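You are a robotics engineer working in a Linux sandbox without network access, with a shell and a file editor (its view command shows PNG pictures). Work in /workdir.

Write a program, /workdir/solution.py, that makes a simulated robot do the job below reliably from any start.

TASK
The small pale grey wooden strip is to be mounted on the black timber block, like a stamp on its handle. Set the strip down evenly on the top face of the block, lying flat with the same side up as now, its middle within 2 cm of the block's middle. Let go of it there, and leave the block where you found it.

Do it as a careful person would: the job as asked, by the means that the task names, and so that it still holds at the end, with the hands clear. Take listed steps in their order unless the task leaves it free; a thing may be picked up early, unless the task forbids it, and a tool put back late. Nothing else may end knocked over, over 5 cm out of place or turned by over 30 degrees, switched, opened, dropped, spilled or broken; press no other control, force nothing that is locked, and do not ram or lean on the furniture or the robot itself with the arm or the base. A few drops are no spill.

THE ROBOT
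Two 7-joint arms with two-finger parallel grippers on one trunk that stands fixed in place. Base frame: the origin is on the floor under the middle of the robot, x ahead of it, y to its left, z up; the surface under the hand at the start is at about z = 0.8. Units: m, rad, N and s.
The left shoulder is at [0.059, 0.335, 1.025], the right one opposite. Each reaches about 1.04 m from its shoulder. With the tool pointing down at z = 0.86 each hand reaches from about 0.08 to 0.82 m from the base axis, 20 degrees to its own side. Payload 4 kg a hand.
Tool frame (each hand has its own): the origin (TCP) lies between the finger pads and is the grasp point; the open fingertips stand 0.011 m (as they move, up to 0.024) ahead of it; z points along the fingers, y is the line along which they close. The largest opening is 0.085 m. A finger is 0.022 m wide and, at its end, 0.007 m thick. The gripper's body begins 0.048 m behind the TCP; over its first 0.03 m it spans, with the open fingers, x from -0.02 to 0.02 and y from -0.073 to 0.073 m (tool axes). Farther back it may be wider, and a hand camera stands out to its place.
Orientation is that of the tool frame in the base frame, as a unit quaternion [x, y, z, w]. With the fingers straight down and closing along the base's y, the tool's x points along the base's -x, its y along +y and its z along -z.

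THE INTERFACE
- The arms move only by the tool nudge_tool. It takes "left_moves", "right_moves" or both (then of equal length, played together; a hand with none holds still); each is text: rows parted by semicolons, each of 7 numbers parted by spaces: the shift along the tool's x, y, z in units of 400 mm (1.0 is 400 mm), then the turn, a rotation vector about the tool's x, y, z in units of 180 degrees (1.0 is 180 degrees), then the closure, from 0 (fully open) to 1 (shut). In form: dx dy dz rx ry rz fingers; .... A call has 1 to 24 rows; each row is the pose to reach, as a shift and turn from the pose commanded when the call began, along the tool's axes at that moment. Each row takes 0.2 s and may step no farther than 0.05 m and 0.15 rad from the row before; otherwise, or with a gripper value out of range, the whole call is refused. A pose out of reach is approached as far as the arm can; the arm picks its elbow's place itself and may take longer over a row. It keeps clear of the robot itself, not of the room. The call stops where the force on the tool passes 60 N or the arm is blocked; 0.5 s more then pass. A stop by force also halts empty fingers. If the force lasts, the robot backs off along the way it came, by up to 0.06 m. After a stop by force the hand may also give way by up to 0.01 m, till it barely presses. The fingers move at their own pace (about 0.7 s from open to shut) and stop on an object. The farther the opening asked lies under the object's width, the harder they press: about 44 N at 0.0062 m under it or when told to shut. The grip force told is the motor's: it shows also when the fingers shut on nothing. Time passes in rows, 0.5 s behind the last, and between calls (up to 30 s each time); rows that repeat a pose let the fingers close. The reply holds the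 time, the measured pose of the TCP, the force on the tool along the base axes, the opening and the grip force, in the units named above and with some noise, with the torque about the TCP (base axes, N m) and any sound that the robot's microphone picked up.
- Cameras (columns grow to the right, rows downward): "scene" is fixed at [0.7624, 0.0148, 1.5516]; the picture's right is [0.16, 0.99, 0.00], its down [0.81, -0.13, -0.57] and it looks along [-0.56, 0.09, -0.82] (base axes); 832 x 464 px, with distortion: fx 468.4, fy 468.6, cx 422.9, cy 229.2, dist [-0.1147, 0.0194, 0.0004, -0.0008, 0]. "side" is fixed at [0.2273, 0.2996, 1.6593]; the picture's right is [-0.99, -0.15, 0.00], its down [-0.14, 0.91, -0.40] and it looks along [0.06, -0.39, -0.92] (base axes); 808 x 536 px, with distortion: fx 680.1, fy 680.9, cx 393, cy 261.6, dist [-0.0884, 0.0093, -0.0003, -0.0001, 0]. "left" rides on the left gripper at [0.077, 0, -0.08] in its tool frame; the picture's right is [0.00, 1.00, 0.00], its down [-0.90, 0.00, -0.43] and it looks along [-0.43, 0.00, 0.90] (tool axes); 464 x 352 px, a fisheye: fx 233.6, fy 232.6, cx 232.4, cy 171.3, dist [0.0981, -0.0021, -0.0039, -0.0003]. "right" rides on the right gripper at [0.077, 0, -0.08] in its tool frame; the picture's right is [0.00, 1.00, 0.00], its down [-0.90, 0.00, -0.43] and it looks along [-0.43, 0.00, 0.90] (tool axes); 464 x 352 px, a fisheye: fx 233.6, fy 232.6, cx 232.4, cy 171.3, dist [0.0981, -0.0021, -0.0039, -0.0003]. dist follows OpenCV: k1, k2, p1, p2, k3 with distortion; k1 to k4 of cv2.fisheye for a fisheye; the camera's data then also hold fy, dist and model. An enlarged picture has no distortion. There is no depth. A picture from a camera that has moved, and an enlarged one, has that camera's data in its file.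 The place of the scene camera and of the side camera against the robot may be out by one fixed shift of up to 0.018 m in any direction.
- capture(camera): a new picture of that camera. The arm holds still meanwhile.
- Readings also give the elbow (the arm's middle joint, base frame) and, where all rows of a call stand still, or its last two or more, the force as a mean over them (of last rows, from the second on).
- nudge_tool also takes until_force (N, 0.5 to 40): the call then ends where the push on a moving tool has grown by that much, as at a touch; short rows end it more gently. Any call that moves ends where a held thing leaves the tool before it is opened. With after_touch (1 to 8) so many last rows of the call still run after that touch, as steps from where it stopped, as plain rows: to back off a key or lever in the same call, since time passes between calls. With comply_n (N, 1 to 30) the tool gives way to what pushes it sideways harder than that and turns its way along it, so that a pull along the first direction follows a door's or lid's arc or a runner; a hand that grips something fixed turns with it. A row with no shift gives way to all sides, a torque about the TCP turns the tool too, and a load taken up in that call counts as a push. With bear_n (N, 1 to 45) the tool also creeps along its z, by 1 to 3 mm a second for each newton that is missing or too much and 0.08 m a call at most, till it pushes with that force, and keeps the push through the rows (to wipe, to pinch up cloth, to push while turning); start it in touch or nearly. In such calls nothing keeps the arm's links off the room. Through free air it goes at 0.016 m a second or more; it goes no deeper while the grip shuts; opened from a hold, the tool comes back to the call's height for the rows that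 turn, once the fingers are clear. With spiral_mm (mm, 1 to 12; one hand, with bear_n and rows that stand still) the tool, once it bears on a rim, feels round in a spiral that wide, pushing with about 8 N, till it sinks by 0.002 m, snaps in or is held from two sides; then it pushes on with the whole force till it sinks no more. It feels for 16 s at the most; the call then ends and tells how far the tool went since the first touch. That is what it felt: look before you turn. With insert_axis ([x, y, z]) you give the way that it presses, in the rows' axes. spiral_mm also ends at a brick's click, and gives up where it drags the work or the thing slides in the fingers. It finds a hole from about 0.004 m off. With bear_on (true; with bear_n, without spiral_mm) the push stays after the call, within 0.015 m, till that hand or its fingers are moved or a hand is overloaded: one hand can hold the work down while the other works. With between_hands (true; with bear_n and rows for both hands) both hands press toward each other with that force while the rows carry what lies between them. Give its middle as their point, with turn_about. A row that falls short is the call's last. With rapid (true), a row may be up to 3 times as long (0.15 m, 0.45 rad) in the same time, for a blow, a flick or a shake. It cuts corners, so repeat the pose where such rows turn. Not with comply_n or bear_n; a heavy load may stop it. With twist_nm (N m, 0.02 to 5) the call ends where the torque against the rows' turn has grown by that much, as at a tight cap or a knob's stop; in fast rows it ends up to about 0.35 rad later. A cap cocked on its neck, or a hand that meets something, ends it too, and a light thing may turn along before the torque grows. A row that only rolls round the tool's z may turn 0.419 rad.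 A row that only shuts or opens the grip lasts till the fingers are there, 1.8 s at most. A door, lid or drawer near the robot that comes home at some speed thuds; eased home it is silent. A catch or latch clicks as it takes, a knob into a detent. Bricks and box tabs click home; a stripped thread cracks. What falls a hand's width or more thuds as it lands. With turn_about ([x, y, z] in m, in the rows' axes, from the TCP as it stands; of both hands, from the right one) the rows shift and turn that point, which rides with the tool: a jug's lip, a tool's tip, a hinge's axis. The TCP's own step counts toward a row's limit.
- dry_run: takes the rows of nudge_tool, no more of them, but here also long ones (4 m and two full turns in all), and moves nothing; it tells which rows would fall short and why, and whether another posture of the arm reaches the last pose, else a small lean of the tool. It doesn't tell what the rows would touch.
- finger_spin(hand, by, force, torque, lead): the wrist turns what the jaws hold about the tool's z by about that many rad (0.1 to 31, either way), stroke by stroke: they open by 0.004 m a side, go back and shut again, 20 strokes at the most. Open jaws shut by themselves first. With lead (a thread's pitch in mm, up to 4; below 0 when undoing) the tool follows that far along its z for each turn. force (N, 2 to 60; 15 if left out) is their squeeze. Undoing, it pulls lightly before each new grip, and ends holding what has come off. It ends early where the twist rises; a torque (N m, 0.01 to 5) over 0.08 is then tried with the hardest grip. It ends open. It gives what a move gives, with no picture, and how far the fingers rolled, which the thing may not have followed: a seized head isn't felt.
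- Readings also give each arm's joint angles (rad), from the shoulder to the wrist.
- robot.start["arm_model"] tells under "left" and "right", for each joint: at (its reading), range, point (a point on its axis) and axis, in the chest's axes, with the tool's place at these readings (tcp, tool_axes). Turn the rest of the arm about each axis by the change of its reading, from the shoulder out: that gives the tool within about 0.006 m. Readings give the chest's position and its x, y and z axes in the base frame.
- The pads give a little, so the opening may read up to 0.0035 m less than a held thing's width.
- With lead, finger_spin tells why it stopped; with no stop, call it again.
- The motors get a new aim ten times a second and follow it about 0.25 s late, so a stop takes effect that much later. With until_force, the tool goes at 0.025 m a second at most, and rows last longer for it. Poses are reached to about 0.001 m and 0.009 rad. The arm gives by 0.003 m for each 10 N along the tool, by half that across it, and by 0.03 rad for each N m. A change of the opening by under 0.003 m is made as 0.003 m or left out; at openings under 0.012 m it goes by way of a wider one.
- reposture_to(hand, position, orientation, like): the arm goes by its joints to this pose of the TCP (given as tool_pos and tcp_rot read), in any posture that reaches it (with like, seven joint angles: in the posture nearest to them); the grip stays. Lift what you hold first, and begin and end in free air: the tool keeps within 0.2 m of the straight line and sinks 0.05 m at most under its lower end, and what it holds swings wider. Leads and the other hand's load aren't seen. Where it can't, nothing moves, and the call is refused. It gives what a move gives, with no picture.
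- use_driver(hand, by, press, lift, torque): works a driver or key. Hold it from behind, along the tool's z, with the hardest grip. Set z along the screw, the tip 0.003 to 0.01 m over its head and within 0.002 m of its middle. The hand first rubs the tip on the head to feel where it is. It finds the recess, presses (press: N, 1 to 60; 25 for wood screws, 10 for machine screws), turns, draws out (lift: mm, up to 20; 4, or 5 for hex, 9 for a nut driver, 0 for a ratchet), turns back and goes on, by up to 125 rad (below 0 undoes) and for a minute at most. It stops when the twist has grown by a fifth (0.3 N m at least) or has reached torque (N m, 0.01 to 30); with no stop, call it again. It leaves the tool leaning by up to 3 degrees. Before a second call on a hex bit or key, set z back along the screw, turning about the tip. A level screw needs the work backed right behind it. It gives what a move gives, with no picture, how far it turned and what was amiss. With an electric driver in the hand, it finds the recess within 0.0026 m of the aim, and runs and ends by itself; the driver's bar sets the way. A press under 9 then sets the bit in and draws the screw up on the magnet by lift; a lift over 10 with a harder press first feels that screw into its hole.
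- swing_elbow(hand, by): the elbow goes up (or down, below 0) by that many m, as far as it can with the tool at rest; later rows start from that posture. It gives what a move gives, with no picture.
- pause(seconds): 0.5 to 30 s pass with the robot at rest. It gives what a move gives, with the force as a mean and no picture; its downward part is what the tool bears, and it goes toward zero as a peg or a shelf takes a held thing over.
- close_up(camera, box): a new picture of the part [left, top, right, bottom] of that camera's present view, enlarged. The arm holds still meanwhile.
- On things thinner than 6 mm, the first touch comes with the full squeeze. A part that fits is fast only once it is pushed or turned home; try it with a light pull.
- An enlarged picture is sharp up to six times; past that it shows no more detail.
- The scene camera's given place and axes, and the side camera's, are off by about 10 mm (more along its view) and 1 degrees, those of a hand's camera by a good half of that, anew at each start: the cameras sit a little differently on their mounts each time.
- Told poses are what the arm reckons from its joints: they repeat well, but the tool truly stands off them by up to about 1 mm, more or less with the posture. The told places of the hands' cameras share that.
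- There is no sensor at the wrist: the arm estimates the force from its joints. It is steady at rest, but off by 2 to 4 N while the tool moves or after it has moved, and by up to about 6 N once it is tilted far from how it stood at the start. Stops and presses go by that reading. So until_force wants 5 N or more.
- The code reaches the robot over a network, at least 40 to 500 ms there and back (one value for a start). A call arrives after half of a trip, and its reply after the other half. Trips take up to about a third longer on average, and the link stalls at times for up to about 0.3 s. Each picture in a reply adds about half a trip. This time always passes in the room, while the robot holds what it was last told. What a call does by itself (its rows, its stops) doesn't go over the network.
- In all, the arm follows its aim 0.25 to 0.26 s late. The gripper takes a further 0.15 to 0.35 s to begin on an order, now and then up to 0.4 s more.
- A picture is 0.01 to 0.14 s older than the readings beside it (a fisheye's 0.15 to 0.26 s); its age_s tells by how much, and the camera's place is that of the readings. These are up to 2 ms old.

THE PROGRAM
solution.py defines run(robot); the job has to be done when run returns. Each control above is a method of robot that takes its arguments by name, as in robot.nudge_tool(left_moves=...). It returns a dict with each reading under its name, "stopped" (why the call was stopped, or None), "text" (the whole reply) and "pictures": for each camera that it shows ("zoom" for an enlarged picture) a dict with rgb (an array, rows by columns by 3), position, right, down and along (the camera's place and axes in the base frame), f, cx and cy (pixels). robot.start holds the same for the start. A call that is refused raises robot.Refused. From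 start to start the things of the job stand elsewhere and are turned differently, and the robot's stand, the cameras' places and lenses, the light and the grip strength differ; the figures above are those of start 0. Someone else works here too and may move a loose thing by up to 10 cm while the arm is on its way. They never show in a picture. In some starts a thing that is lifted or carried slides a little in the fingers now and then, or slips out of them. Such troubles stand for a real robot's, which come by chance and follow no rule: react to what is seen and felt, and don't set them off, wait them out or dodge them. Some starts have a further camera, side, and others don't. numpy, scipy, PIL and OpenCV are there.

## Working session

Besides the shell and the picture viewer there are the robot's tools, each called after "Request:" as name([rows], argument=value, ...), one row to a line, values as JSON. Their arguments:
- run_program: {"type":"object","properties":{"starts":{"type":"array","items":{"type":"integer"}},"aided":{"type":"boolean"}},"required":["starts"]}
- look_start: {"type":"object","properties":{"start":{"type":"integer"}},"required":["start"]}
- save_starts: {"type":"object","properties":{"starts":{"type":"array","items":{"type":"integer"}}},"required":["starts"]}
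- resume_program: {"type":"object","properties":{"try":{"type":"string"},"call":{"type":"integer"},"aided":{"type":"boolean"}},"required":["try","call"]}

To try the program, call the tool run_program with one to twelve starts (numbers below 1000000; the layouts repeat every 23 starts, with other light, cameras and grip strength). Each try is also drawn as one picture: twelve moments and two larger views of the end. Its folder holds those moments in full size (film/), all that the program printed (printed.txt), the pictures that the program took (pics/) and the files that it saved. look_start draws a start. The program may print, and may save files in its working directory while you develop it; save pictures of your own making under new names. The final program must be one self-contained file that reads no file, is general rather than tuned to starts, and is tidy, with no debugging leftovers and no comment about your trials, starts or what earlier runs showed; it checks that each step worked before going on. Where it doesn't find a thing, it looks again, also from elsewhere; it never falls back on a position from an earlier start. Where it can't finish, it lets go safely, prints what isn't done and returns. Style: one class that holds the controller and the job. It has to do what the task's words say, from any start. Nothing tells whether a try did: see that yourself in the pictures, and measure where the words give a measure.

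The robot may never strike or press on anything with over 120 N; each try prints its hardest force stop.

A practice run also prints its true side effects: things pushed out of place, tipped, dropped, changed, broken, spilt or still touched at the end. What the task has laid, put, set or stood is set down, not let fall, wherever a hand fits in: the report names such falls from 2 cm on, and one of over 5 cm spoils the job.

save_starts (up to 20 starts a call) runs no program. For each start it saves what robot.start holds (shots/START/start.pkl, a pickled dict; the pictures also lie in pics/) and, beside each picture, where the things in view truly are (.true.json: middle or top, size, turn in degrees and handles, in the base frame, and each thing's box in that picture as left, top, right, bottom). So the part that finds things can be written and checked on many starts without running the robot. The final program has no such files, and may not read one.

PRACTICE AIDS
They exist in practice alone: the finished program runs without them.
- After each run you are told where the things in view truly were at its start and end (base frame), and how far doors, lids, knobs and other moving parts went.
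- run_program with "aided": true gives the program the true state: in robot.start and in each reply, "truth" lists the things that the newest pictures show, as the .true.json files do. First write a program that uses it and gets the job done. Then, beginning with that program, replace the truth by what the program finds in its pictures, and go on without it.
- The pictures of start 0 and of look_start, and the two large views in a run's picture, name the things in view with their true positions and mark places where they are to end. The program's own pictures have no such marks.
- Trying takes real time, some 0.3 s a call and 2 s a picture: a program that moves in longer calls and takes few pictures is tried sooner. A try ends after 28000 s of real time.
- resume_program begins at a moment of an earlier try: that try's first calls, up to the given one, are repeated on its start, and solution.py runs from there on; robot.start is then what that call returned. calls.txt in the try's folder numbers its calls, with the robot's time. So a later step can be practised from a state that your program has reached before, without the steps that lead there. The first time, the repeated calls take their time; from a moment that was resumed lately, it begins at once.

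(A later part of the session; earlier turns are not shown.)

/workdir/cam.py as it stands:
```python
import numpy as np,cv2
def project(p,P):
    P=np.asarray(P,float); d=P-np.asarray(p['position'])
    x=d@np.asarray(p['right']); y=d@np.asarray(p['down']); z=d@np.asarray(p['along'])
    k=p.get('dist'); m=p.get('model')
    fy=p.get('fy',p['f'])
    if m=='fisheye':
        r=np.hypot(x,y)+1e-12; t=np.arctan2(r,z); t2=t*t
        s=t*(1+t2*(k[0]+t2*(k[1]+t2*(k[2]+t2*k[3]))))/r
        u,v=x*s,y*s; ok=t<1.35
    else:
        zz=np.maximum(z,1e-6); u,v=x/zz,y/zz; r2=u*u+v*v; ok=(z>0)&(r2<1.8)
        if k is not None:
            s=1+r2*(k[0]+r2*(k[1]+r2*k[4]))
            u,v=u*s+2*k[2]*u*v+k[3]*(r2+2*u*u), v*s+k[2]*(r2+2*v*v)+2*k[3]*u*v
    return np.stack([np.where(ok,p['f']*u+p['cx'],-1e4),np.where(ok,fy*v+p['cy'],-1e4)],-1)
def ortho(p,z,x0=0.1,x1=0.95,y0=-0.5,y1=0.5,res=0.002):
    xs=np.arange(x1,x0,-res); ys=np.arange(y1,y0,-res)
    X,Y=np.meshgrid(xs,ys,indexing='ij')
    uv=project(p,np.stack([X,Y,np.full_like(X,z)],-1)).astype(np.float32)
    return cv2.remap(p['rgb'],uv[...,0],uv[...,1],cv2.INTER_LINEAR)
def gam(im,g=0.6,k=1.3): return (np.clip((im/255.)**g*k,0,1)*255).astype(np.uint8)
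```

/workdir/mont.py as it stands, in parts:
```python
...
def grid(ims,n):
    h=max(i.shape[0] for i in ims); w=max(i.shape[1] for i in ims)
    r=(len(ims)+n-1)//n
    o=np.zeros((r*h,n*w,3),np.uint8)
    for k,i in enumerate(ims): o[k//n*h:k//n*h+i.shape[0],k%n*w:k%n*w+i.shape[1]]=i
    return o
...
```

View /workdir/v/m1.png

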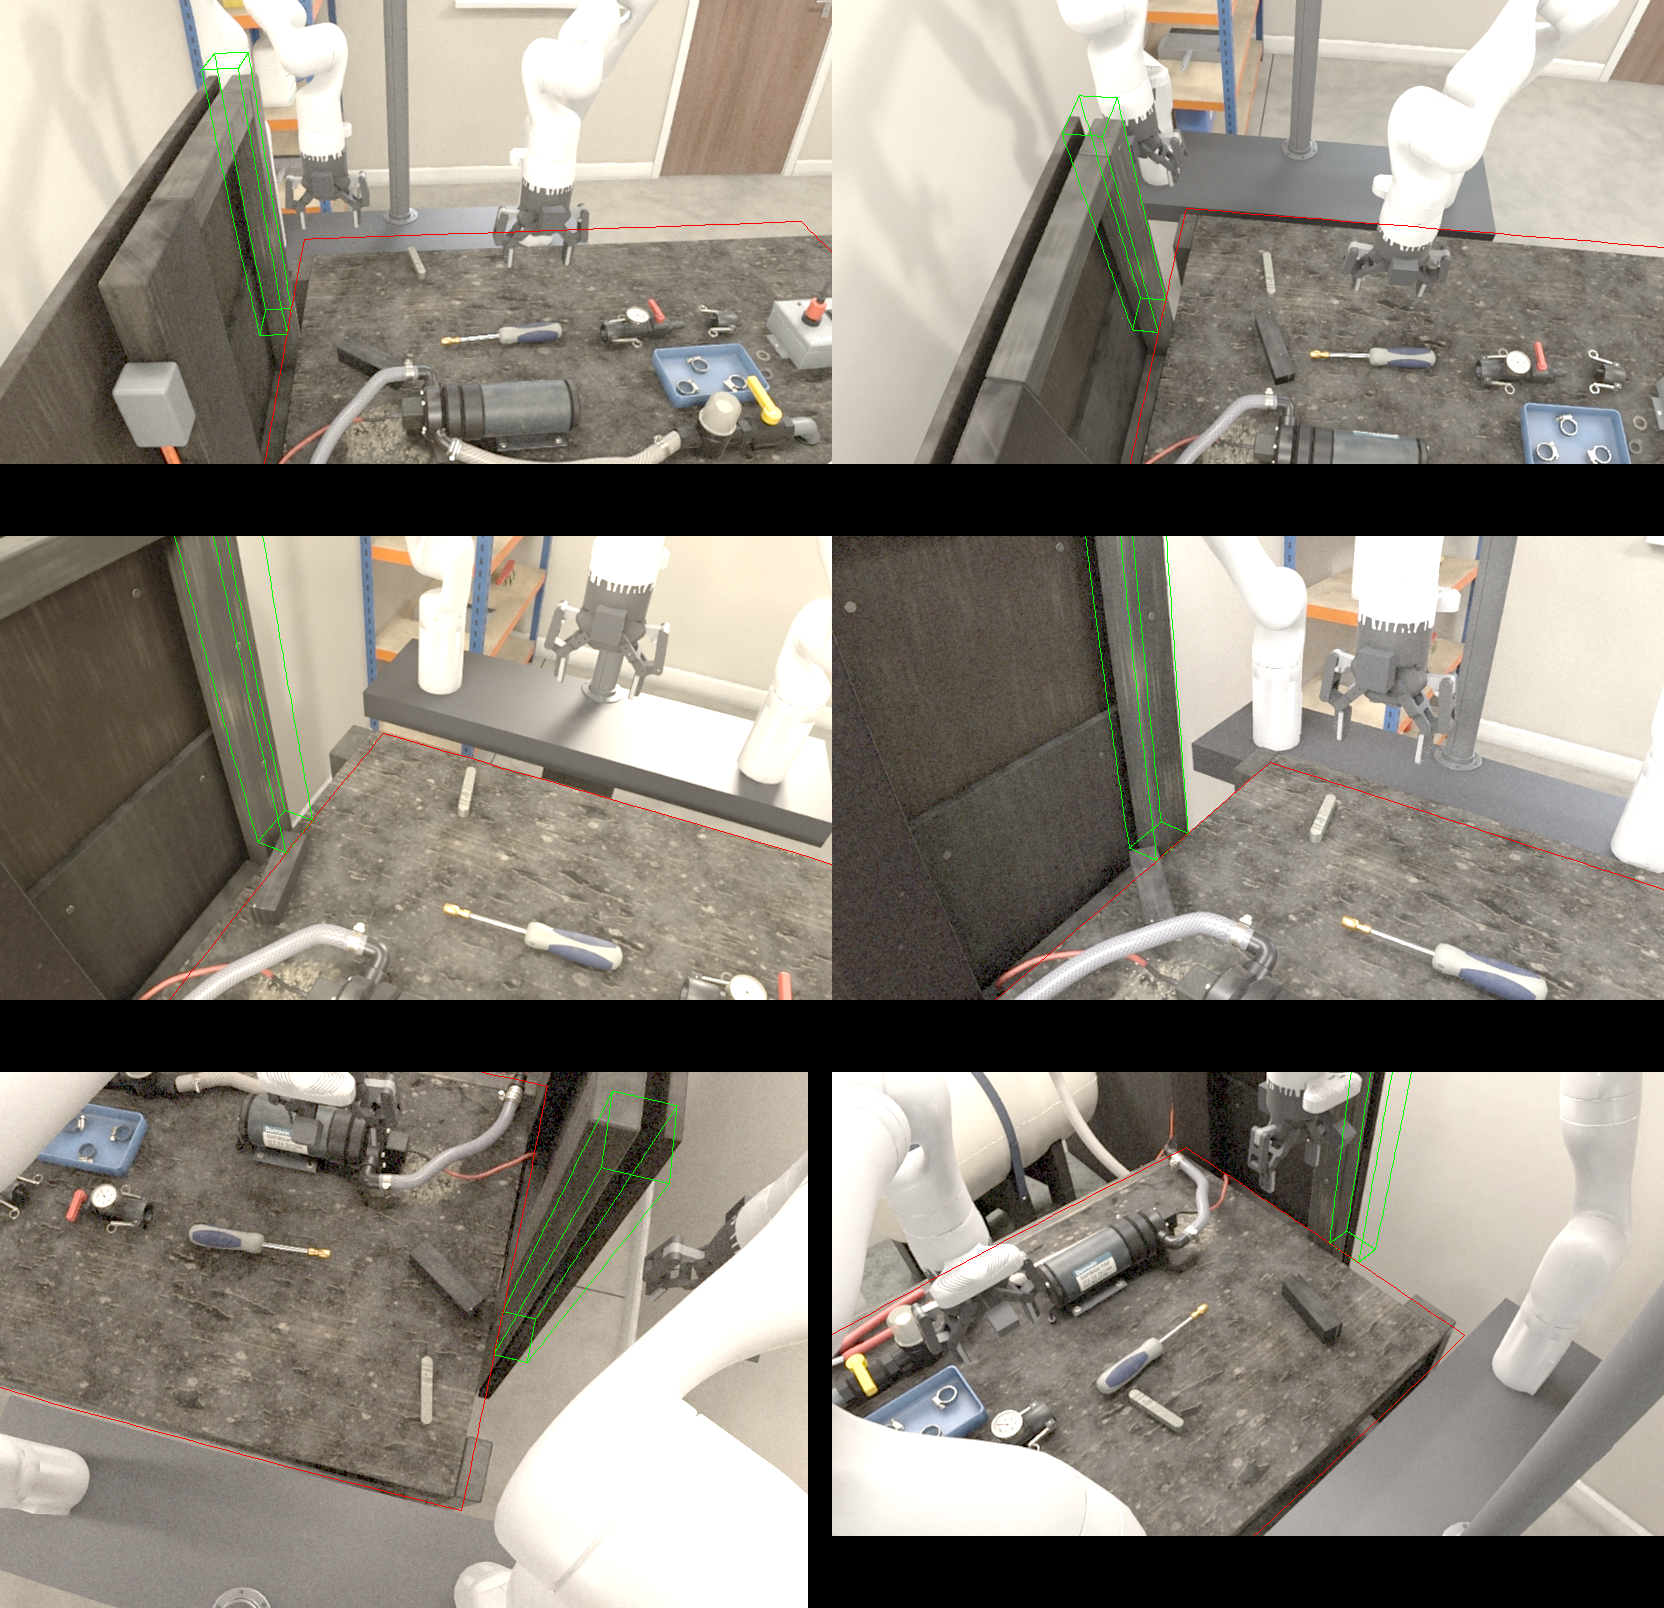

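```bash
cd /workdir; cat > probe_base.py <<'E'
import numpy as np, pickle, time, cv2
from scipy.spatial.transform import Rotation as Rot
DOWN=np.diag([-1.,1.,-1.])
def ori(yaw,pitch=0,roll=0):
    return Rot.from_euler('z',yaw).as_matrix()@DOWN@Rot.from_euler('YX',[pitch,roll]).as_matrix()
class P:
    def __init__(s,robot):
        s.r=robot; s.last=robot.start; s.grip={'left':0.,'right':0.}; s.log=[]
    def pose(s,h): return np.array(s.last[h+'_tool_pos']),Rot.from_quat(s.last[h+'_tcp_rot']).as_matrix()
    def rows(s,h,p,R,g,step=0.035,n=None):
        p0,R0=s.pose(h); d=R0.T@(np.array(p)-p0); w=Rot.from_matrix(R0.T@R).as_rotvec()
        n=n or max(1,int(np.ceil(max(np.linalg.norm(d)/step,np.linalg.norm(w)/0.14))))
        return [np.r_[d*k/n/0.4,w*k/n/np.pi,g] for k in range(1,n+1)]
    def txt(s,rows): return '; '.join(' '.join('%.5f'%v for v in r) for r in rows)
    def go(s,h,p,R,g=None,hold=1,step=0.035,**kw):
        if g is not None: s.grip[h]=g
        while True:
            rows=s.rows(h,p,R,s.grip[h],step); done=len(rows)+hold<=24
            rows=(rows+[rows[-1]]*hold)[:24]
            s.last=s.r.nudge_tool(**{h+'_moves':s.txt(rows)},**kw)
            if done or s.last['stopped']: break
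        q,Q=s.pose(h)
        print('go',h,np.round(p,3),'err',np.round(q-p,4),round(Rot.from_matrix(Q.T@R).magnitude(),4),s.last['stopped'],s.last['clock'],s.last[h+'_contact_force'],s.last[h+'_finger_gap'],s.last[h+'_grip_force'],list(s.last.get('pictures',{})))
        return s.last
    def cap(s,c,box=None):
        r=s.r.capture(camera=c) if box is None else s.r.close_up(camera=c,box=box)
        s.log.append(r); return r
    def save(s): pickle.dump(s.log,open('log.pkl','wb'))
E
cp probe_base.py solution.py; cat >> solution.py <<'E'
def run(robot):
    s=P(robot)
    print([m for m in dir(robot) if not m.startswith('_')])
    T={t['name']:t for t in robot.start['truth']} if isinstance(robot.start['truth'],list) else None
    print(type(robot.start['truth']), str(robot.start['truth'])[:300])
    st=np.array(T['wooden packer']['centre']); b=np.array(T['timber offcut']['centre'])
    s.go('right',[0.25,-0.104,1.05],DOWN)
    print(s.last['text']); print(s.last.keys())
    s.go('right',[0.25,-0.35,1.05],DOWN)
    s.go('left',[st[0],st[1],0.95],DOWN)
    r=s.cap('left'); print(r['text'], r.keys())
    s.go('left',[st[0],st[1],0.87],DOWN)
    s.cap('left'); r=s.cap('left',[152,80,312,240]); print(r['text'],{k:(v if k!='rgb' else v.shape) for k,v in r['pictures']['zoom'].items()})
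    s.go('left',[st[0],st[1],0.87],ori(-1.5))
    s.cap('left'); s.cap('left',[132,80,332,240])
    s.cap('scene'); s.cap('side')
    s.go('left',[st[0],st[1],0.95],DOWN)
    s.go('left',[b[0]-.02,b[1],0.97],DOWN)
    s.cap('left'); s.cap('left',[132,80,332,240])
    s.go('left',[b[0]-.02,b[1],0.90],DOWN)
    s.cap('left'); s.cap('scene'); s.cap('side'); s.cap('scene',[270,280,430,420])
    print(robot.dry_run(left_moves=s.txt(s.rows('left',[0.68,-0.3,0.85],DOWN,0,n=3)))) 
    s.save()
E
```

```text
(no output)
```

Request:
run_program(starts=[0], aided=true)

```text
start 0: the program ran to its end; ended at 22 s after 22 calls; force stops 0; side effects: none; picture: runs/003_start0/film.png
truly, at the start (base frame, m): wooden packer middle [0.296, 0.114, 0.808], turned 90.0 degrees; timber offcut middle [0.512, -0.056, 0.818], turned 168.0 degrees; nut driver middle [0.478, 0.172, 0.816], turned 94.0 degrees; pump outlet clamp screw middle [0.584, -0.006, 0.855], turned to 630.0 degrees (shut 0.0, open 720.0); gauge coupler second cam lever middle [0.51, 0.393, 0.818], turned to 0.0 degrees (shut 0.0, open 125.0); gauge coupler first cam lever middle [0.459, 0.391, 0.818], turned to 0.0 degrees (shut 0.0, open 125.0); gauge coupler middle [0.482, 0.44, 0.827], turned -177.0 degrees; test valve lever middle [0.466, 0.465, 0.845], turned to 0.0 degrees (shut 0.0, open 90.0); inlet hose middle [0.753, 0.208, 0.819]; strainer hose clamp screw middle [0.737, 0.365, 0.842], turned to 630.0 degrees (shut 0.0, open 720.0); outlet hose middle [0.697, -0.102, 0.85]; hose clamp middle [0.621, 0.467, 0.809], turned 100.0 degrees; spare clamp screw middle [0.607, 0.479, 0.809], turned to 0.0 degrees (shut 0.0, open 720.0); spare clamp screw middle [0.56, 0.496, 0.809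], turned to 0.0 degrees (shut 0.0, open 720.0); strainer bowl middle [0.728, 0.455, 0.875], turned 90.0 degrees; pump wire middle [0.691, -0.132, 0.824]
truly, at the end (base frame, m): wooden packer middle [0.296, 0.114, 0.808], turned 90.0 degrees; timber offcut middle [0.512, -0.056, 0.818], turned 168.0 degrees; pump outlet clamp screw middle [0.584, -0.006, 0.855], turned to 630.0 degrees (shut 0.0, open 720.0); outlet hose middle [0.697, -0.102, 0.85]; pump wire middle [0.691, -0.132, 0.824]; nut driver middle [0.478, 0.172, 0.816], turned 94.0 degrees; rear clamp screw middle [0.831, -0.14, 0.83], turned to 0.0 degrees (shut 0.0, open 1980.0); inlet hose middle [0.753, 0.208, 0.819]; cam adapter middle [0.853, -0.158, 0.818], turned 85.0 degrees; spare wire middle [0.916, -0.205, 0.898]
truly, parts that move: pump outlet clamp screw turns from 0 (shut) to 720 (open) degrees: 630 at the start, 630 to 630 on the way, 630 at the end; gauge coupler second cam lever turns from 0 (shut) to 125 (open) degrees: 0 at the start, 0 to 0 on the way, 0 at the end; gauge coupler first cam lever turns from 0 (shut) to 125 (open) degrees: 0 at the start, 0 to 0 on the way, 0 at the end; test valve lever turns from 0 (shut) to 90 (open) degrees: 0 at the start, 0 to 0 on the way, 0 at the end; strainer hose clamp screw turns from 0 (shut) to 720 (open) degrees: 630 at the start, 630 to 630 on the way, 630 at the end; spare clamp screw turns from 0 (shut) to 720 (open) degrees: 0 at the start, 0 to 0 on the way, 0 at the end; spare clamp screw turns from 0 (shut) to 720 (open) degrees: 0 at the start, 0 to 0 on the way, 0 at the end; rear clamp screw turns from 0 (shut) to 1980 (open) degrees: 0 at the start, 0 to 0 on the way, 0 at the end
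 464, 3)}
go left [0.296 0.114 0.87 ] err [ 0.0005 -0.0001 -0.0002] 0.0073 None 12.1 [-0.8, -1.8, 1.1] 0.085 0.1 []
go left [0.296 0.114 0.95 ] err [-0.0002  0.0001  0.0002] 0.0069 None 16.3 [1.3, -0.3, 0.4] 0.085 0.0 []
go left [ 0.492 -0.056  0.97 ] err [-0.0007 -0.0015  0.0002] 0.002 None 18.8 [0.3, -0.2, 1.7] 0.085 0.0 []
go left [ 0.492 -0.056  0.9  ] err [0.0002 0.0008 0.0002] 0.0028 None 20.9 [0.5, -1.8, 0.8] 0.085 0.1 []
{'stopped': None, 'text': 'left hand would fall short: row 2, 3 (row 2: joint 4 at its end (1 is at the shoulder); short by 0.065 m and 0.0 rad; no clear posture reaches the last pose from here)', 'left hand would fall short': 'row 2, 3 (row 2: joint 4 at its end (1 is at the shoulder); short by 0.065 m and 0.0 rad; no clear posture reaches the last pose from here)', 'truth': [{'name': 'wooden packer', 'centre': [0.296, 0.114, 0.808], 'size': [0.033, 0.096, 0.016], 'yaw': 90.0, 'tilt': 0, 'foot_top_z': [0.8, 0.816]}, {'name': 'timber offcut', 'centre': [0.512, -0.056, 0.818], 'size': [0.128, 0.036, 0.036], 'yaw': 168.0, 'tilt': 0, 'foot_top_z': [0.8, 0.836]}, {'name': 'pump outlet clamp screw', 'centre': [0.584, -0.006, 0.855], 'moves': 'turns', 'axis': [0.11, 0.14, 0.98], 'pivot': [0.584, -0.006, 0.852], 'now': 630.0, 'shut_open': [0.0, 720.0]}, {'name': 'outlet hose', 'centre': [0.697, -0.102, 0.85], 'corners': [[0.604, -0.038, 0.869], [0.817, -0.159, 0.821], [0.817, -0.159, 0.821], [0.602, -0.014, 0.866]], 'top_z': 0.871}, {'name': 'pump wire', 'centre': [0.691, -0.132, 0.824], 'corners': [[0.672, -0.018, 0.85], [0.75, -0.222, 0.784], [0.752, -0.221, 0.791], [0.672, -0.018, 0.85]], 'top_z': 0.851}, {'name': 'nut driver', 'centre': [0.478, 0.172, 0.816], 'size': [0.224, 0.032, 0.032], 'yaw': 94.0, 'tilt': 0, 'foot_top_z': [0.8, 0.832]}, {'name':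 'rear clamp screw', 'centre': [0.831, -0.14, 0.83], 'moves': 'turns', 'axis': [-0.02, -0.16, -0.99], 'pivot': [0.831, -0.139, 0.833], 'now': 0.0, 'shut_open': [0.0, 1980.0]}, {'name': 'inlet hose', 'centre': [0.753, 0.208, 0.819], 'corners': [[0.729, 0.069, 0.834], [0.729, 0.069, 0.834], [0.754, 0.347, 0.821], [0.754, 0.347, 0.821]], 'top_z': 0.834}, {'name': 'cam adapter', 'centre': [0.853, -0.158, 0.818], 'size': [0.039, 0.036, 0.066], 'yaw': 85.0, 'tilt': 90, 'foot_top_z': [0.799, 0.836]}, {'name': 'spare wire', 'centre': [0.916, -0.205, 0.898], 'corners': [[0.908, -0.231, 1.042], [0.914, -0.235, 0.988], [0.933, -0.123, 0.775], [0.933, -0.123, 0.775]], 'top_z': 1.07}], 'pictures': {}}
```

```bash
cd /workdir; R=runs/003_start0; ls $R $R/pics; cut -c1-700 $R/printed.txt | head -90; cut -c1-200 $R/calls.txt
```

```text
runs/003_start0:
calls.txt
film
film.png
log.pkl
pics
printed.txt
solution.py

runs/003_start0/pics:
000_left.json
000_left.png
000_right.json
000_right.png
000_scene.json
000_scene.png
000_side.json
000_side.png
005_left.json
005_left.png
007_left.json
007_left.png
008_zoom.json
008_zoom.png
011_left.json
011_left.png
012_zoom.json
012_zoom.png
013_scene.json
013_scene.png
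014_side.json
014_side.png
018_left.json
018_left.png
019_zoom.json
019_zoom.png
021_left.json
021_left.png
022_scene.json
022_scene.png
023_side.json
023_side.png
024_zoom.json
024_zoom.png
['Refused', 'start']
<class 'list'> [{'name': 'wooden packer', 'centre': [0.296, 0.114, 0.808], 'size': [0.033, 0.096, 0.016], 'yaw': 90.0, 'tilt': 0, 'foot_top_z': [0.8, 0.816]}, {'name': 'timber offcut', 'centre': [0.512, -0.056, 0.818], 'size': [0.128, 0.036, 0.036], 'yaw': 168.0, 'tilt': 0, 'foot_top_z': [0.8, 0.836]}, {'name': 'n
go right [ 0.25  -0.104  1.05 ] err [-0.0005  0.     -0.0001] 0.002 None 1.7 [-0.3, -0.4, 1.0] 0.085 0.0 []
clock: 1.7
left_tool_pos: [0.4965, 0.2213, 1.0528]
left_tcp_rot: [-0.001, 1.0, 0.0, 0.0]
left_contact_force: [-0.4, -0.2, -0.3]
left_moment: [0.09, 0.02, -0.03]
left_finger_gap: 0.085
left_grip_force: 0.0
left_joint angles: [-0.195, 0.419, -0.672, 1.4, 0.26, 1.41, 2.665]
left_elbow: [0.2229, 0.369, 1.4111]
right_tool_pos: [0.2495, -0.104, 1.0499]
right_tcp_rot: [0.0, 1.0, 0.0, 0.001]
right_contact_force: [-0.3, -0.4, 1.0]
right_moment: [-0.12, -0.09, 0.1]
right_finger_gap: 0.085
right_grip_force: 0.0
right_joint angles: [0.422, -0.007, -0.44, 1.854, -0.002, 1.293, 2.279]
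right_elbow: [0.0571, -0.338, 1.4459]
right joints allow a turn about the tool's z of: [5.236, -0.698]
chest position: [-0.0001, -0.0001, 1.0249]
chest axes: [[1.0, 0.0, 0.0], [0.0, 1.0, 0.0], [0.0, 0.0, 1.0]]
dict_keys(['stopped', 'text', 'clock', 'left_tool_pos', 'left_tcp_rot', 'left_contact_force', 'left_moment', 'left_finger_gap', 'left_grip_force', 'left_joint angles', 'left_elbow', 'right_tool_pos', 'right_tcp_rot', 'right_contact_force', 'right_moment', 'right_finger_gap', 'right_grip_force', 'right_joint angles', 'right_elbow', "right joints allow a turn about the tool's z of", 'chest position', 'chest axes', 'truth', 'pictures'])
go right [ 0.25 -0.35  1.05] err [ 0.0002 -0.0007 -0.0001] 0.002 None 4.2 [-0.9, 0.9, -0.3] 0.085 0.1 []
go left [0.296 0.114 0.95 ] err [-0.0003  0.0003  0.0002] 0.0028 None 6.7 [1.3, -1.3, 0.0] 0.085 0.1 []
taken dict_keys(['stopped', 'text', 'taken', 'truth', 'pictures'])
go left [0.296 0.114 0.87 ] err [-0.0002 -0.0001 -0.0007] 0.002 None 8.5 [1.0, -0.8, 0.8] 0.085 0.0 []
2.71 times; it has an f, cx and cy of its own {'position': array([0.2182, 0.1135, 0.9495]), 'right': array([-0.0012,  1.    , -0.0015]), 'down': array([0.9027, 0.0018, 0.4304]), 'along': array([ 4.304e-01, -9.000e-04, -9.027e-01]), 'f': 633.4, 'cx': 232.9, 'cy': 266.4, 'age_s': 0.161, 'rgb': (464, 464, 3)}
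go left [0.296 0.114 0.87 ] err [ 0.0005 -0.0001 -0.0002] 0.0073 None 12.1 [-0.8, -1.8, 1.1] 0.085 0.1 []
go left [0.296 0.114 0.95 ] err [-0.0002  0.0001  0.0002] 0.0069 None 16.3 [1.3, -0.3, 0.4] 0.085 0.0 []
go left [ 0.492 -0.056  0.97 ] err [-0.0007 -0.0015  0.0002] 0.002 None 18.8 [0.3, -0.2, 1.7] 0.085 0.0 []
go left [ 0.492 -0.056  0.9  ] err [0.0002 0.0008 0.0002] 0.0028 None 20.9 [0.5, -1.8, 0.8] 0.085 0.1 []
{'stopped': None, 'text': 'left hand would fall short: row 2, 3 (row 2: joint 4 at its end (1 is at the shoulder); short by 0.065 m and 0.0 rad; no clear posture reaches the last pose from here)', 'left hand would fall short': 'row 2, 3 (row 2: joint 4 at its end (1 is at the shoulder); short by 0.065 m and 0.0 rad; no clear posture reaches the last pose from here)', 'truth': [{'name': 'wooden packer', 'centre': [0.296, 0.114, 0.808], 'size': [0.033, 0.096, 0.016], 'yaw': 90.0, 'tilt': 0, 'foot_top_z': [0.8, 0.816]}, {'name': 'timber offcut', 'centre': [0.512, -0.056, 0.818], 'size': [0.128, 0.036, 0.036], 'yaw': 168.0, 'tilt': 0, 'foot_top_z': [0.8, 0.836]}, {'name': 'pump outlet clamp scre
1 1.7 s nudge_tool
2 4.2 s nudge_tool
3 6.7 s nudge_tool
4 6.9 s capture
5 8.5 s nudge_tool
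6 8.7 s capture
7 8.9 s close_up
8 12.1 s nudge_tool
9 12.3 s capture
10 12.6 s close_up
11 12.8 s capture
12 13.1 s capture
13 16.3 s nudge_tool
14 18.8 s nudge_tool
15 19.0 s capture
16 19.3 s close_up
17 20.9 s nudge_tool
18 21.1 s capture
19 21.4 s capture
20 21.6 s capture
21 21.9 s close_up
22 22.2 s dry_run
```

```bash
cd /workdir; cat > show.py <<'E'
import sys,cv2,glob
from mont import grid
from cam import gam
R=sys.argv[1]; n=int(sys.argv[2]); g=float(sys.argv[3]); ims=[]
fs=[]
for a in sys.argv[4:]: fs+=sorted(glob.glob(f'{R}/pics/{a}*.png'))
for f in fs:
    im=cv2.imread(f); im=gam(im,g,1.15) if g!=1 else im
    cv2.putText(im,f.split('/')[-1][:-4],(5,20),0,.6,(0,255,255),1); ims.append(im)
cv2.imwrite('v/m.png',grid(ims,n))
E
python3 show.py runs/003_start0 4 0.7 005 007 008 011 012 018 019 021; cp v/m.png v/m1.png; python3 show.py runs/003_start0 2 0.7 013 014 022 023 024
```

```text
(no output)
```

View /workdir/v/m1.png

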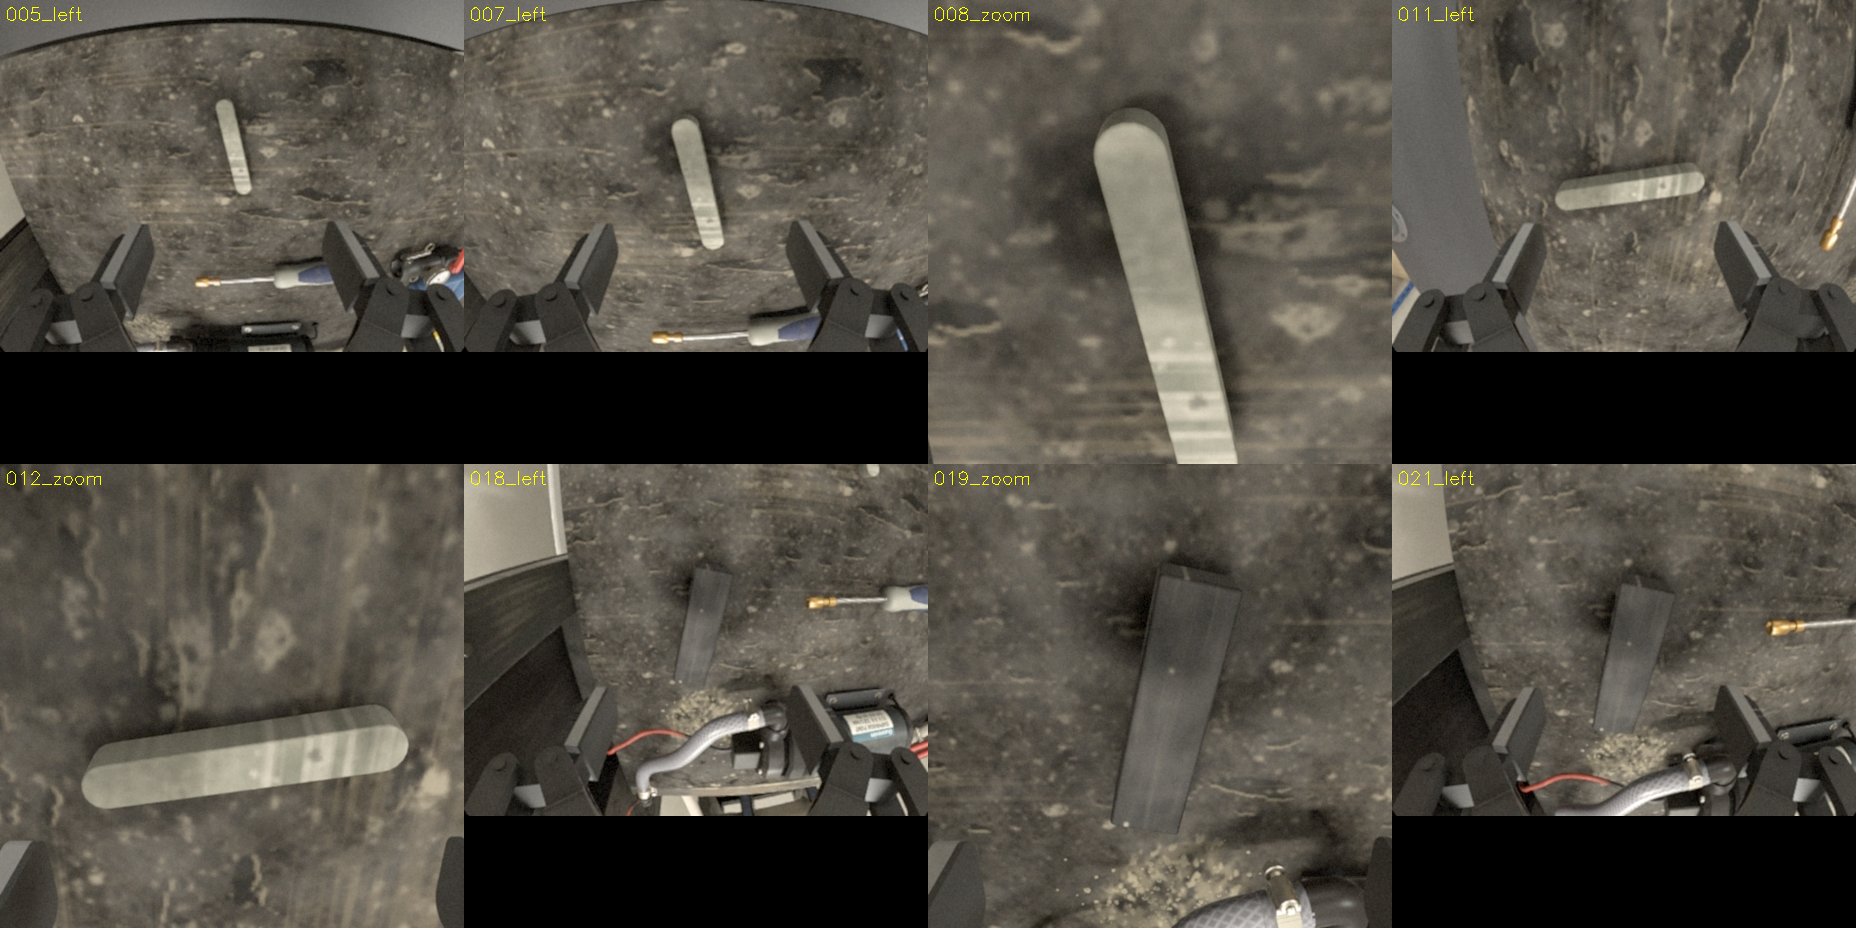

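View /workdir/v/m.png

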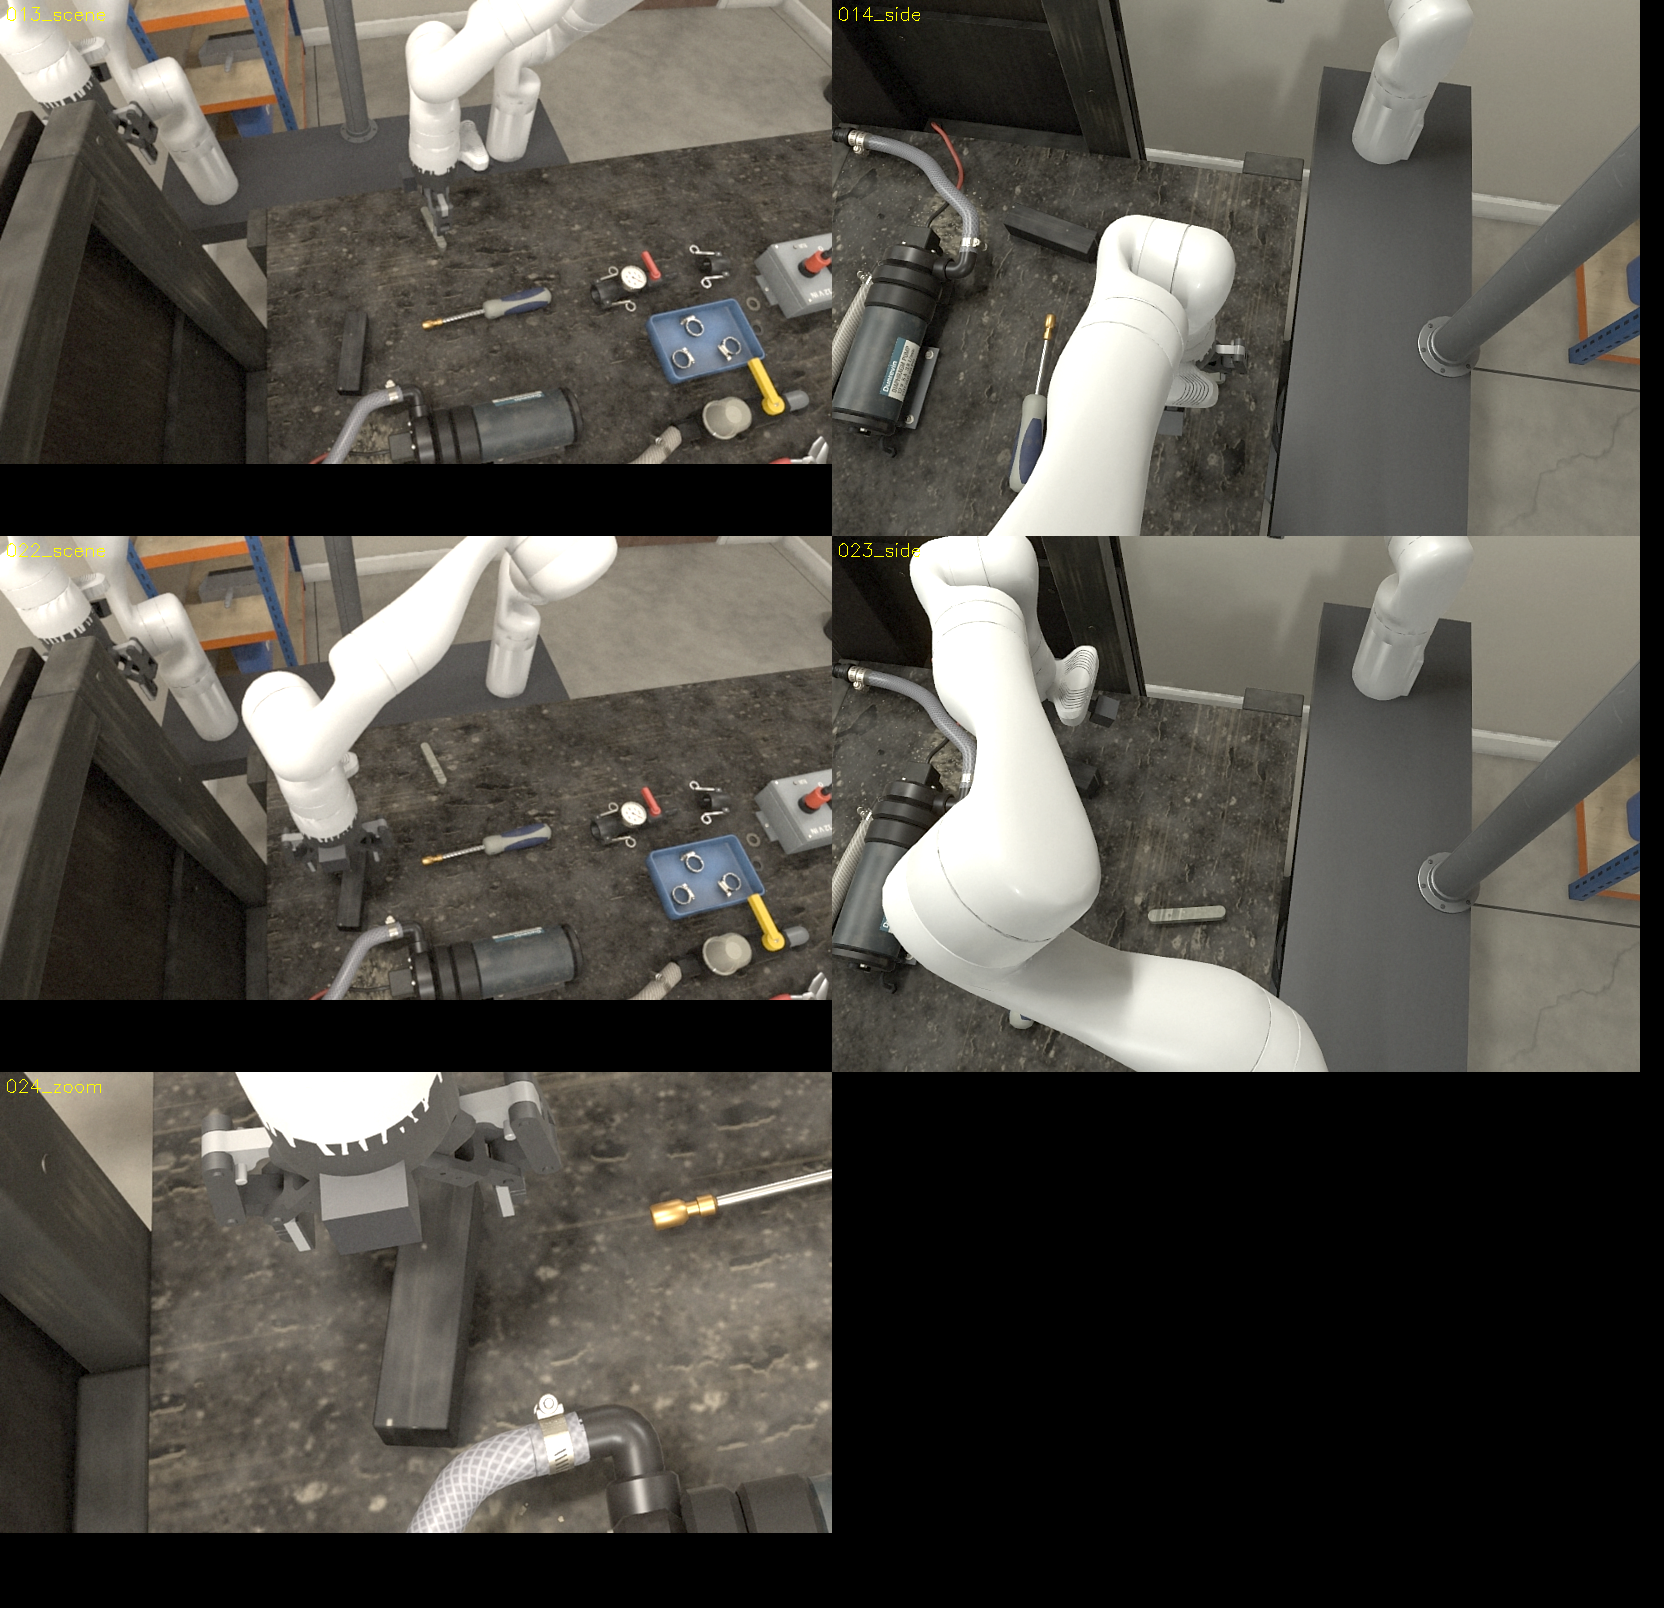

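```bash
cd /workdir; cat > probe_base.py <<'E'
import numpy as np, pickle, time, cv2
from scipy.spatial.transform import Rotation as Rot
D=np.radians
def ori(g,pitch=0,roll=0):
    return Rot.from_euler('ZXY',[g,roll,-pitch]).as_matrix()@np.diag([1.,-1.,-1.])
class P:
    def __init__(s,robot):
        s.r=robot; s.last=robot.start; s.grip={'left':0.,'right':0.}; s.log=[]; s.ang={'left':np.array([-np.pi,0,0]),'right':np.array([np.pi,0,0])}
        s.T={}; s.upd(robot.start)
    def upd(s,r):
        for t in r.get('truth',[]): s.T[t['name']]=t
    def pose(s,h): return np.array(s.last[h+'_tool_pos']),Rot.from_quat(s.last[h+'_tcp_rot']).as_matrix()
    def txt(s,rows): return '; '.join(' '.join('%.5f'%v for v in r) for r in rows)
    def go(s,h,p,ang=None,g=None,hold=1,step=0.035,**kw):
        if g is not None: s.grip[h]=g
        p=np.array(p,float); a0=s.ang[h]; a1=a0 if ang is None else np.array((list(ang)+[0,0])[:3],float)
        p0,_=s.pose(h)
        n=max(1,int(np.ceil(max(np.linalg.norm(p-p0)/step,np.linalg.norm(a1-a0)/0.125))))
        W=[(p0+(p-p0)*k/n,ori(*(a0+(a1-a0)*k/n))) for k in range(1,n+1)]
        W+=[W[-1]]*hold
        while W:
            q,Q=s.pose(h); part,W=W[:22],W[22:]
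            rows=[np.r_[Q.T@(a-q)/0.4,Rot.from_matrix(Q.T@b).as_rotvec()/np.pi,s.grip[h]] for a,b in part]
            s.last=s.r.nudge_tool(**{h+'_moves':s.txt(rows)},**kw)
            if s.last['stopped']: break
        s.ang[h]=a1; s.upd(s.last)
        q,Q=s.pose(h)
        print('go',h,np.round(p,3),np.round(np.degrees(a1)),'err',np.round(q-p,4),round(Rot.from_matrix(Q.T@ori(*a1)).magnitude(),4),s.last['stopped'],s.last['clock'],s.last[h+'_contact_force'],s.last[h+'_finger_gap'],s.last[h+'_grip_force'],s.last[h+'_joint angles'])
        return s.last
    def cap(s,c,box=None,tag=''):
        r=s.r.capture(camera=c) if box is None else s.r.close_up(camera=c,box=[int(b) for b in box])
        s.upd(r)
        s.log.append(dict(pic=list(r['pictures'].values())[0],cam=c,tag=tag,zoom=box,last={k:v for k,v in s.last.items() if k not in('pictures','truth')},truth=r.get('truth'),ang=s.ang['left'].copy())); return r
    def save(s): pickle.dump(s.log,open('log.pkl','wb'))
    def park(s):
        p,_=s.pose('right')
        s.go('right',[0.24,p[1],1.08]); s.go('right',[0.22,min(p[1],-0.40),1.08])
E
cat probe_base.py cam.py > solution.py; cat >> solution.py <<'E'
def run(robot):
    s=P(robot)
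    st=np.array(s.T['wooden packer']['centre']); b=np.array(s.T['timber offcut']['centre'])
    s.park()
    sc=robot.start['pictures']['scene']
    def zoom(c,P,r,tag=''):
        pic=robot.start['pictures'][c]; uv=project(pic,P); k=r*pic['f']/np.linalg.norm(P-pic['position'])
        h,w=pic['rgb'].shape[:2]
        s.cap(c,[max(0,uv[0]-k),max(0,uv[1]-k),min(w,uv[0]+k),min(h,uv[1]+k)],tag)
    H=np.array([0.36,0.15,0.90])
    for a,g in ((-150,0),(-110,0.8),(-20,0.8),(70,0.55)):
        s.go('left',H,[D(a)],g,hold=4)
        zoom('scene',H+[0,0,0.16],0.23,'hand')
    for g in (0.3,0.5,0.6,1.0,0.55):
        s.go('left',H,None,g,hold=4)
    s.cap('left')
    s.go('left',[st[0],st[1],0.88],[D(12)])
    s.cap('left')
    s.go('left',[st[0],st[1],0.827],step=0.01); zoom('scene',st,0.06)
    s.go('left',[st[0],st[1],0.827],g=0.9,hold=1); print(s.last['text'])
    s.cap('left'); zoom('scene',st,0.06)
    s.go('left',[st[0],st[1],0.88]); s.cap('left')
    by=D((s.T['timber offcut']['yaw']+90)%180-90)
    s.go('left',[b[0],b[1],0.90],[by]); s.cap('left')
    s.go('left',[b[0],b[1],0.872]); s.cap('left')
    s.go('left',[b[0],b[1],0.855],step=0.0015,hold=0,until_force=5); print(s.last['text']); s.cap('left')
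    p,_=s.pose('left')
    s.go('left',p,g=0.55,hold=1); s.cap('left')
    s.go('left',p+[0,0,0.06]); s.cap('left'); zoom('scene',b,0.1)
    s.save()
E
```

```text
(no output)
```

Request:
run_program(starts=[3], aided=true)

```text
start 3: the program ran to its end; ended at 40 s after 36 calls; force stops 0; side effects: none; picture: runs/004_start3/film.png
truly, at the start (base frame, m): wooden packer middle [0.334, 0.058, 0.808], turned 90.0 degrees; timber offcut middle [0.348, -0.093, 0.818], turned -169.0 degrees; nut driver middle [0.478, 0.172, 0.816], turned 94.0 degrees; gauge coupler second cam lever middle [0.51, 0.393, 0.818], turned to 0.0 degrees (shut 0.0, open 125.0); gauge coupler first cam lever middle [0.459, 0.391, 0.818], turned to 0.0 degrees (shut 0.0, open 125.0); pump outlet clamp screw middle [0.584, -0.006, 0.855], turned to 630.0 degrees (shut 0.0, open 720.0); gauge coupler middle [0.482, 0.44, 0.827], turned -177.0 degrees; test valve lever middle [0.466, 0.465, 0.845], turned to 0.0 degrees (shut 0.0, open 90.0); inlet hose middle [0.753, 0.208, 0.819]; strainer hose clamp screw middle [0.737, 0.365, 0.842], turned to 630.0 degrees (shut 0.0, open 720.0); hose clamp middle [0.621, 0.467, 0.809], turned 100.0 degrees; spare clamp screw middle [0.607, 0.479, 0.809], turned to 0.0 degrees (shut 0.0, open 720.0); strainer bowl middle [0.728, 0.455, 0.875], turned 90.0 degrees; spare clamp screw middle [0.56, 0.496, 0.809], turned to 0.0 degrees (shut 0.0, open 720.0); hose clamp middle [0.572, 0.511, 0.809], turned -170.0 degrees; clamp tray middle [0.6, 0.515, 0.815], turned 90.0 degrees
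truly, at the end (base frame, m): wooden packer middle [0.348, -0.094, 0.844], turned 89.0 degrees; timber offcut middle [0.348, -0.093, 0.818], turned -169.0 degrees; pump outlet clamp screw middle [0.584, -0.006, 0.855], turned to 630.0 degrees (shut 0.0, open 720.0); nut driver middle [0.478, 0.172, 0.816], turned 94.0 degrees; outlet hose middle [0.697, -0.102, 0.85]; pump wire middle [0.691, -0.132, 0.824]
truly, parts that move: gauge coupler second cam lever turns from 0 (shut) to 125 (open) degrees: 0 at the start, 0 to 0 on the way, 0 at the end; gauge coupler first cam lever turns from 0 (shut) to 125 (open) degrees: 0 at the start, 0 to 0 on the way, 0 at the end; pump outlet clamp screw turns from 0 (shut) to 720 (open) degrees: 630 at the start, 630 to 630 on the way, 630 at the end; test valve lever turns from 0 (shut) to 90 (open) degrees: 0 at the start, 0 to 0 on the way, 0 at the end; strainer hose clamp screw turns from 0 (shut) to 720 (open) degrees: 630 at the start, 630 to 630 on the way, 630 at the end; spare clamp screw turns from 0 (shut) to 720 (open) degrees: 0 at the start, 0 to 0 on the way, 0 at the end; spare clamp screw turns from 0 (shut) to 720 (open) degrees: 0 at the start, 0 to 0 on the way, 0 at the end
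act_force: [0.5, 0.3, 1.1]
right_moment: [-0.1, 0.1, 0.04]
right_finger_gap: 0.0852
right_grip_force: 0.0
right_joint angles: [0.55, -0.459, 0.529, 2.025, 0.225, 1.52, 3.065]
right_elbow: [-0.0929, -0.431, 1.4041]
left joints allow a turn about the tool's z of: [5.236, -3.142]
chest position: [0.0, 0.0, 1.0247]
chest axes: [[1.0, 0.0, 0.0], [0.0, 1.0, 0.0], [0.0, 0.0, 1.0]]
go left [0.334 0.058 0.88 ] [12.  0.  0.] err [-0.0001 -0.0006  0.0003] 0.0045 None 32.2 [0.1, 0.9, -0.8] 0.0156 14.8 [0.864, 0.398, 0.11, 1.962, -0.056, 0.782, -0.932]
go left [ 0.348 -0.093  0.9  ] [11.  0.  0.] err [-0.0008  0.0002 -0.0005] 0.0064 None 34.0 [1.8, 0.9, 0.8] 0.0156 15.0 [1.023, 0.609, 0.087, 1.501, -0.063, 1.037, -1.107]
go left [ 0.348 -0.093  0.872] [11.  0.  0.] err [0.0009 0.0007 0.0006] 0.0063 None 35.0 [0.2, 0.9, 1.4] 0.0156 14.5 [1.019, 0.644, 0.087, 1.532, -0.068, 0.969, -1.107]
go left [ 0.348 -0.093  0.855] [11.  0.  0.] err [ 0.0001 -0.0006  0.0081] 0.0076 stopped in row 9 (left hand): the force on the tool changed by as much as was asked; the commanded pose now lies on the row's line, as far along as the tool got 37.5 [0.3, 0.1, 3.0] 0.0156 14.6 [1.03, 0.658, 0.091, 1.541, -0.061, 0.944, -1.117]
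clock: 37.5
left_tool_pos: [0.3481, -0.0936, 0.8631]
left_tcp_rot: [0.995, 0.097, 0.003, -0.002]
left_contact_force: [0.3, 0.1, 3.0]
left_moment: [0.15, -0.04, -0.02]
left_finger_gap: 0.0156
left_grip_force: 14.6
left_joint angles: [1.03, 0.658, 0.091, 1.541, -0.061, 0.944, -1.117]
left_elbow: [0.197, 0.1118, 1.3571]
right_tool_pos: [0.2193, -0.4001, 1.0796]
right_tcp_rot: [-0.001, 1.0, 0.0, 0.0]
right_contact_force: [0.8, 0.1, 0.4]
right_moment: [-0.08, 0.15, 0.03]
right_finger_gap: 0.0852
right_grip_force: 0.1
right_joint angles: [0.55, -0.459, 0.529, 2.025, 0.225, 1.52, 3.065]
right_elbow: [-0.0929, -0.431, 1.4041]
left joints allow a turn about the tool's z of: [5.061, -2.618]
chest position: [0.0, 0.0, 1.0247]
chest axes: [[1.0, 0.0, 0.0], [0.0, 1.0, 0.0], [0.0, 0.0, 1.0]]
stopped in row 9 (left hand): the force on the tool changed by as much as was asked; the commanded pose now lies on the row's line, as far along as the tool got
go left [ 0.348 -0.094  0.863] [11.  0.  0.] err [0.0001 0.     0.    ] 0.007 None 39.0 [1.2, -0.3, 1.6] 0.0389 0.0 [1.019, 0.658, 0.084, 1.541, -0.066, 0.944, -1.101]
go left [ 0.348 -0.094  0.923] [11.  0.  0.] err [0.0001 0.0006 0.0006] 0.0071 None 40.3 [0.6, 1.9, 1.3] 0.0389 0.1 [1.031, 0.583, 0.096, 1.461, -0.052, 1.101, -1.124]
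```

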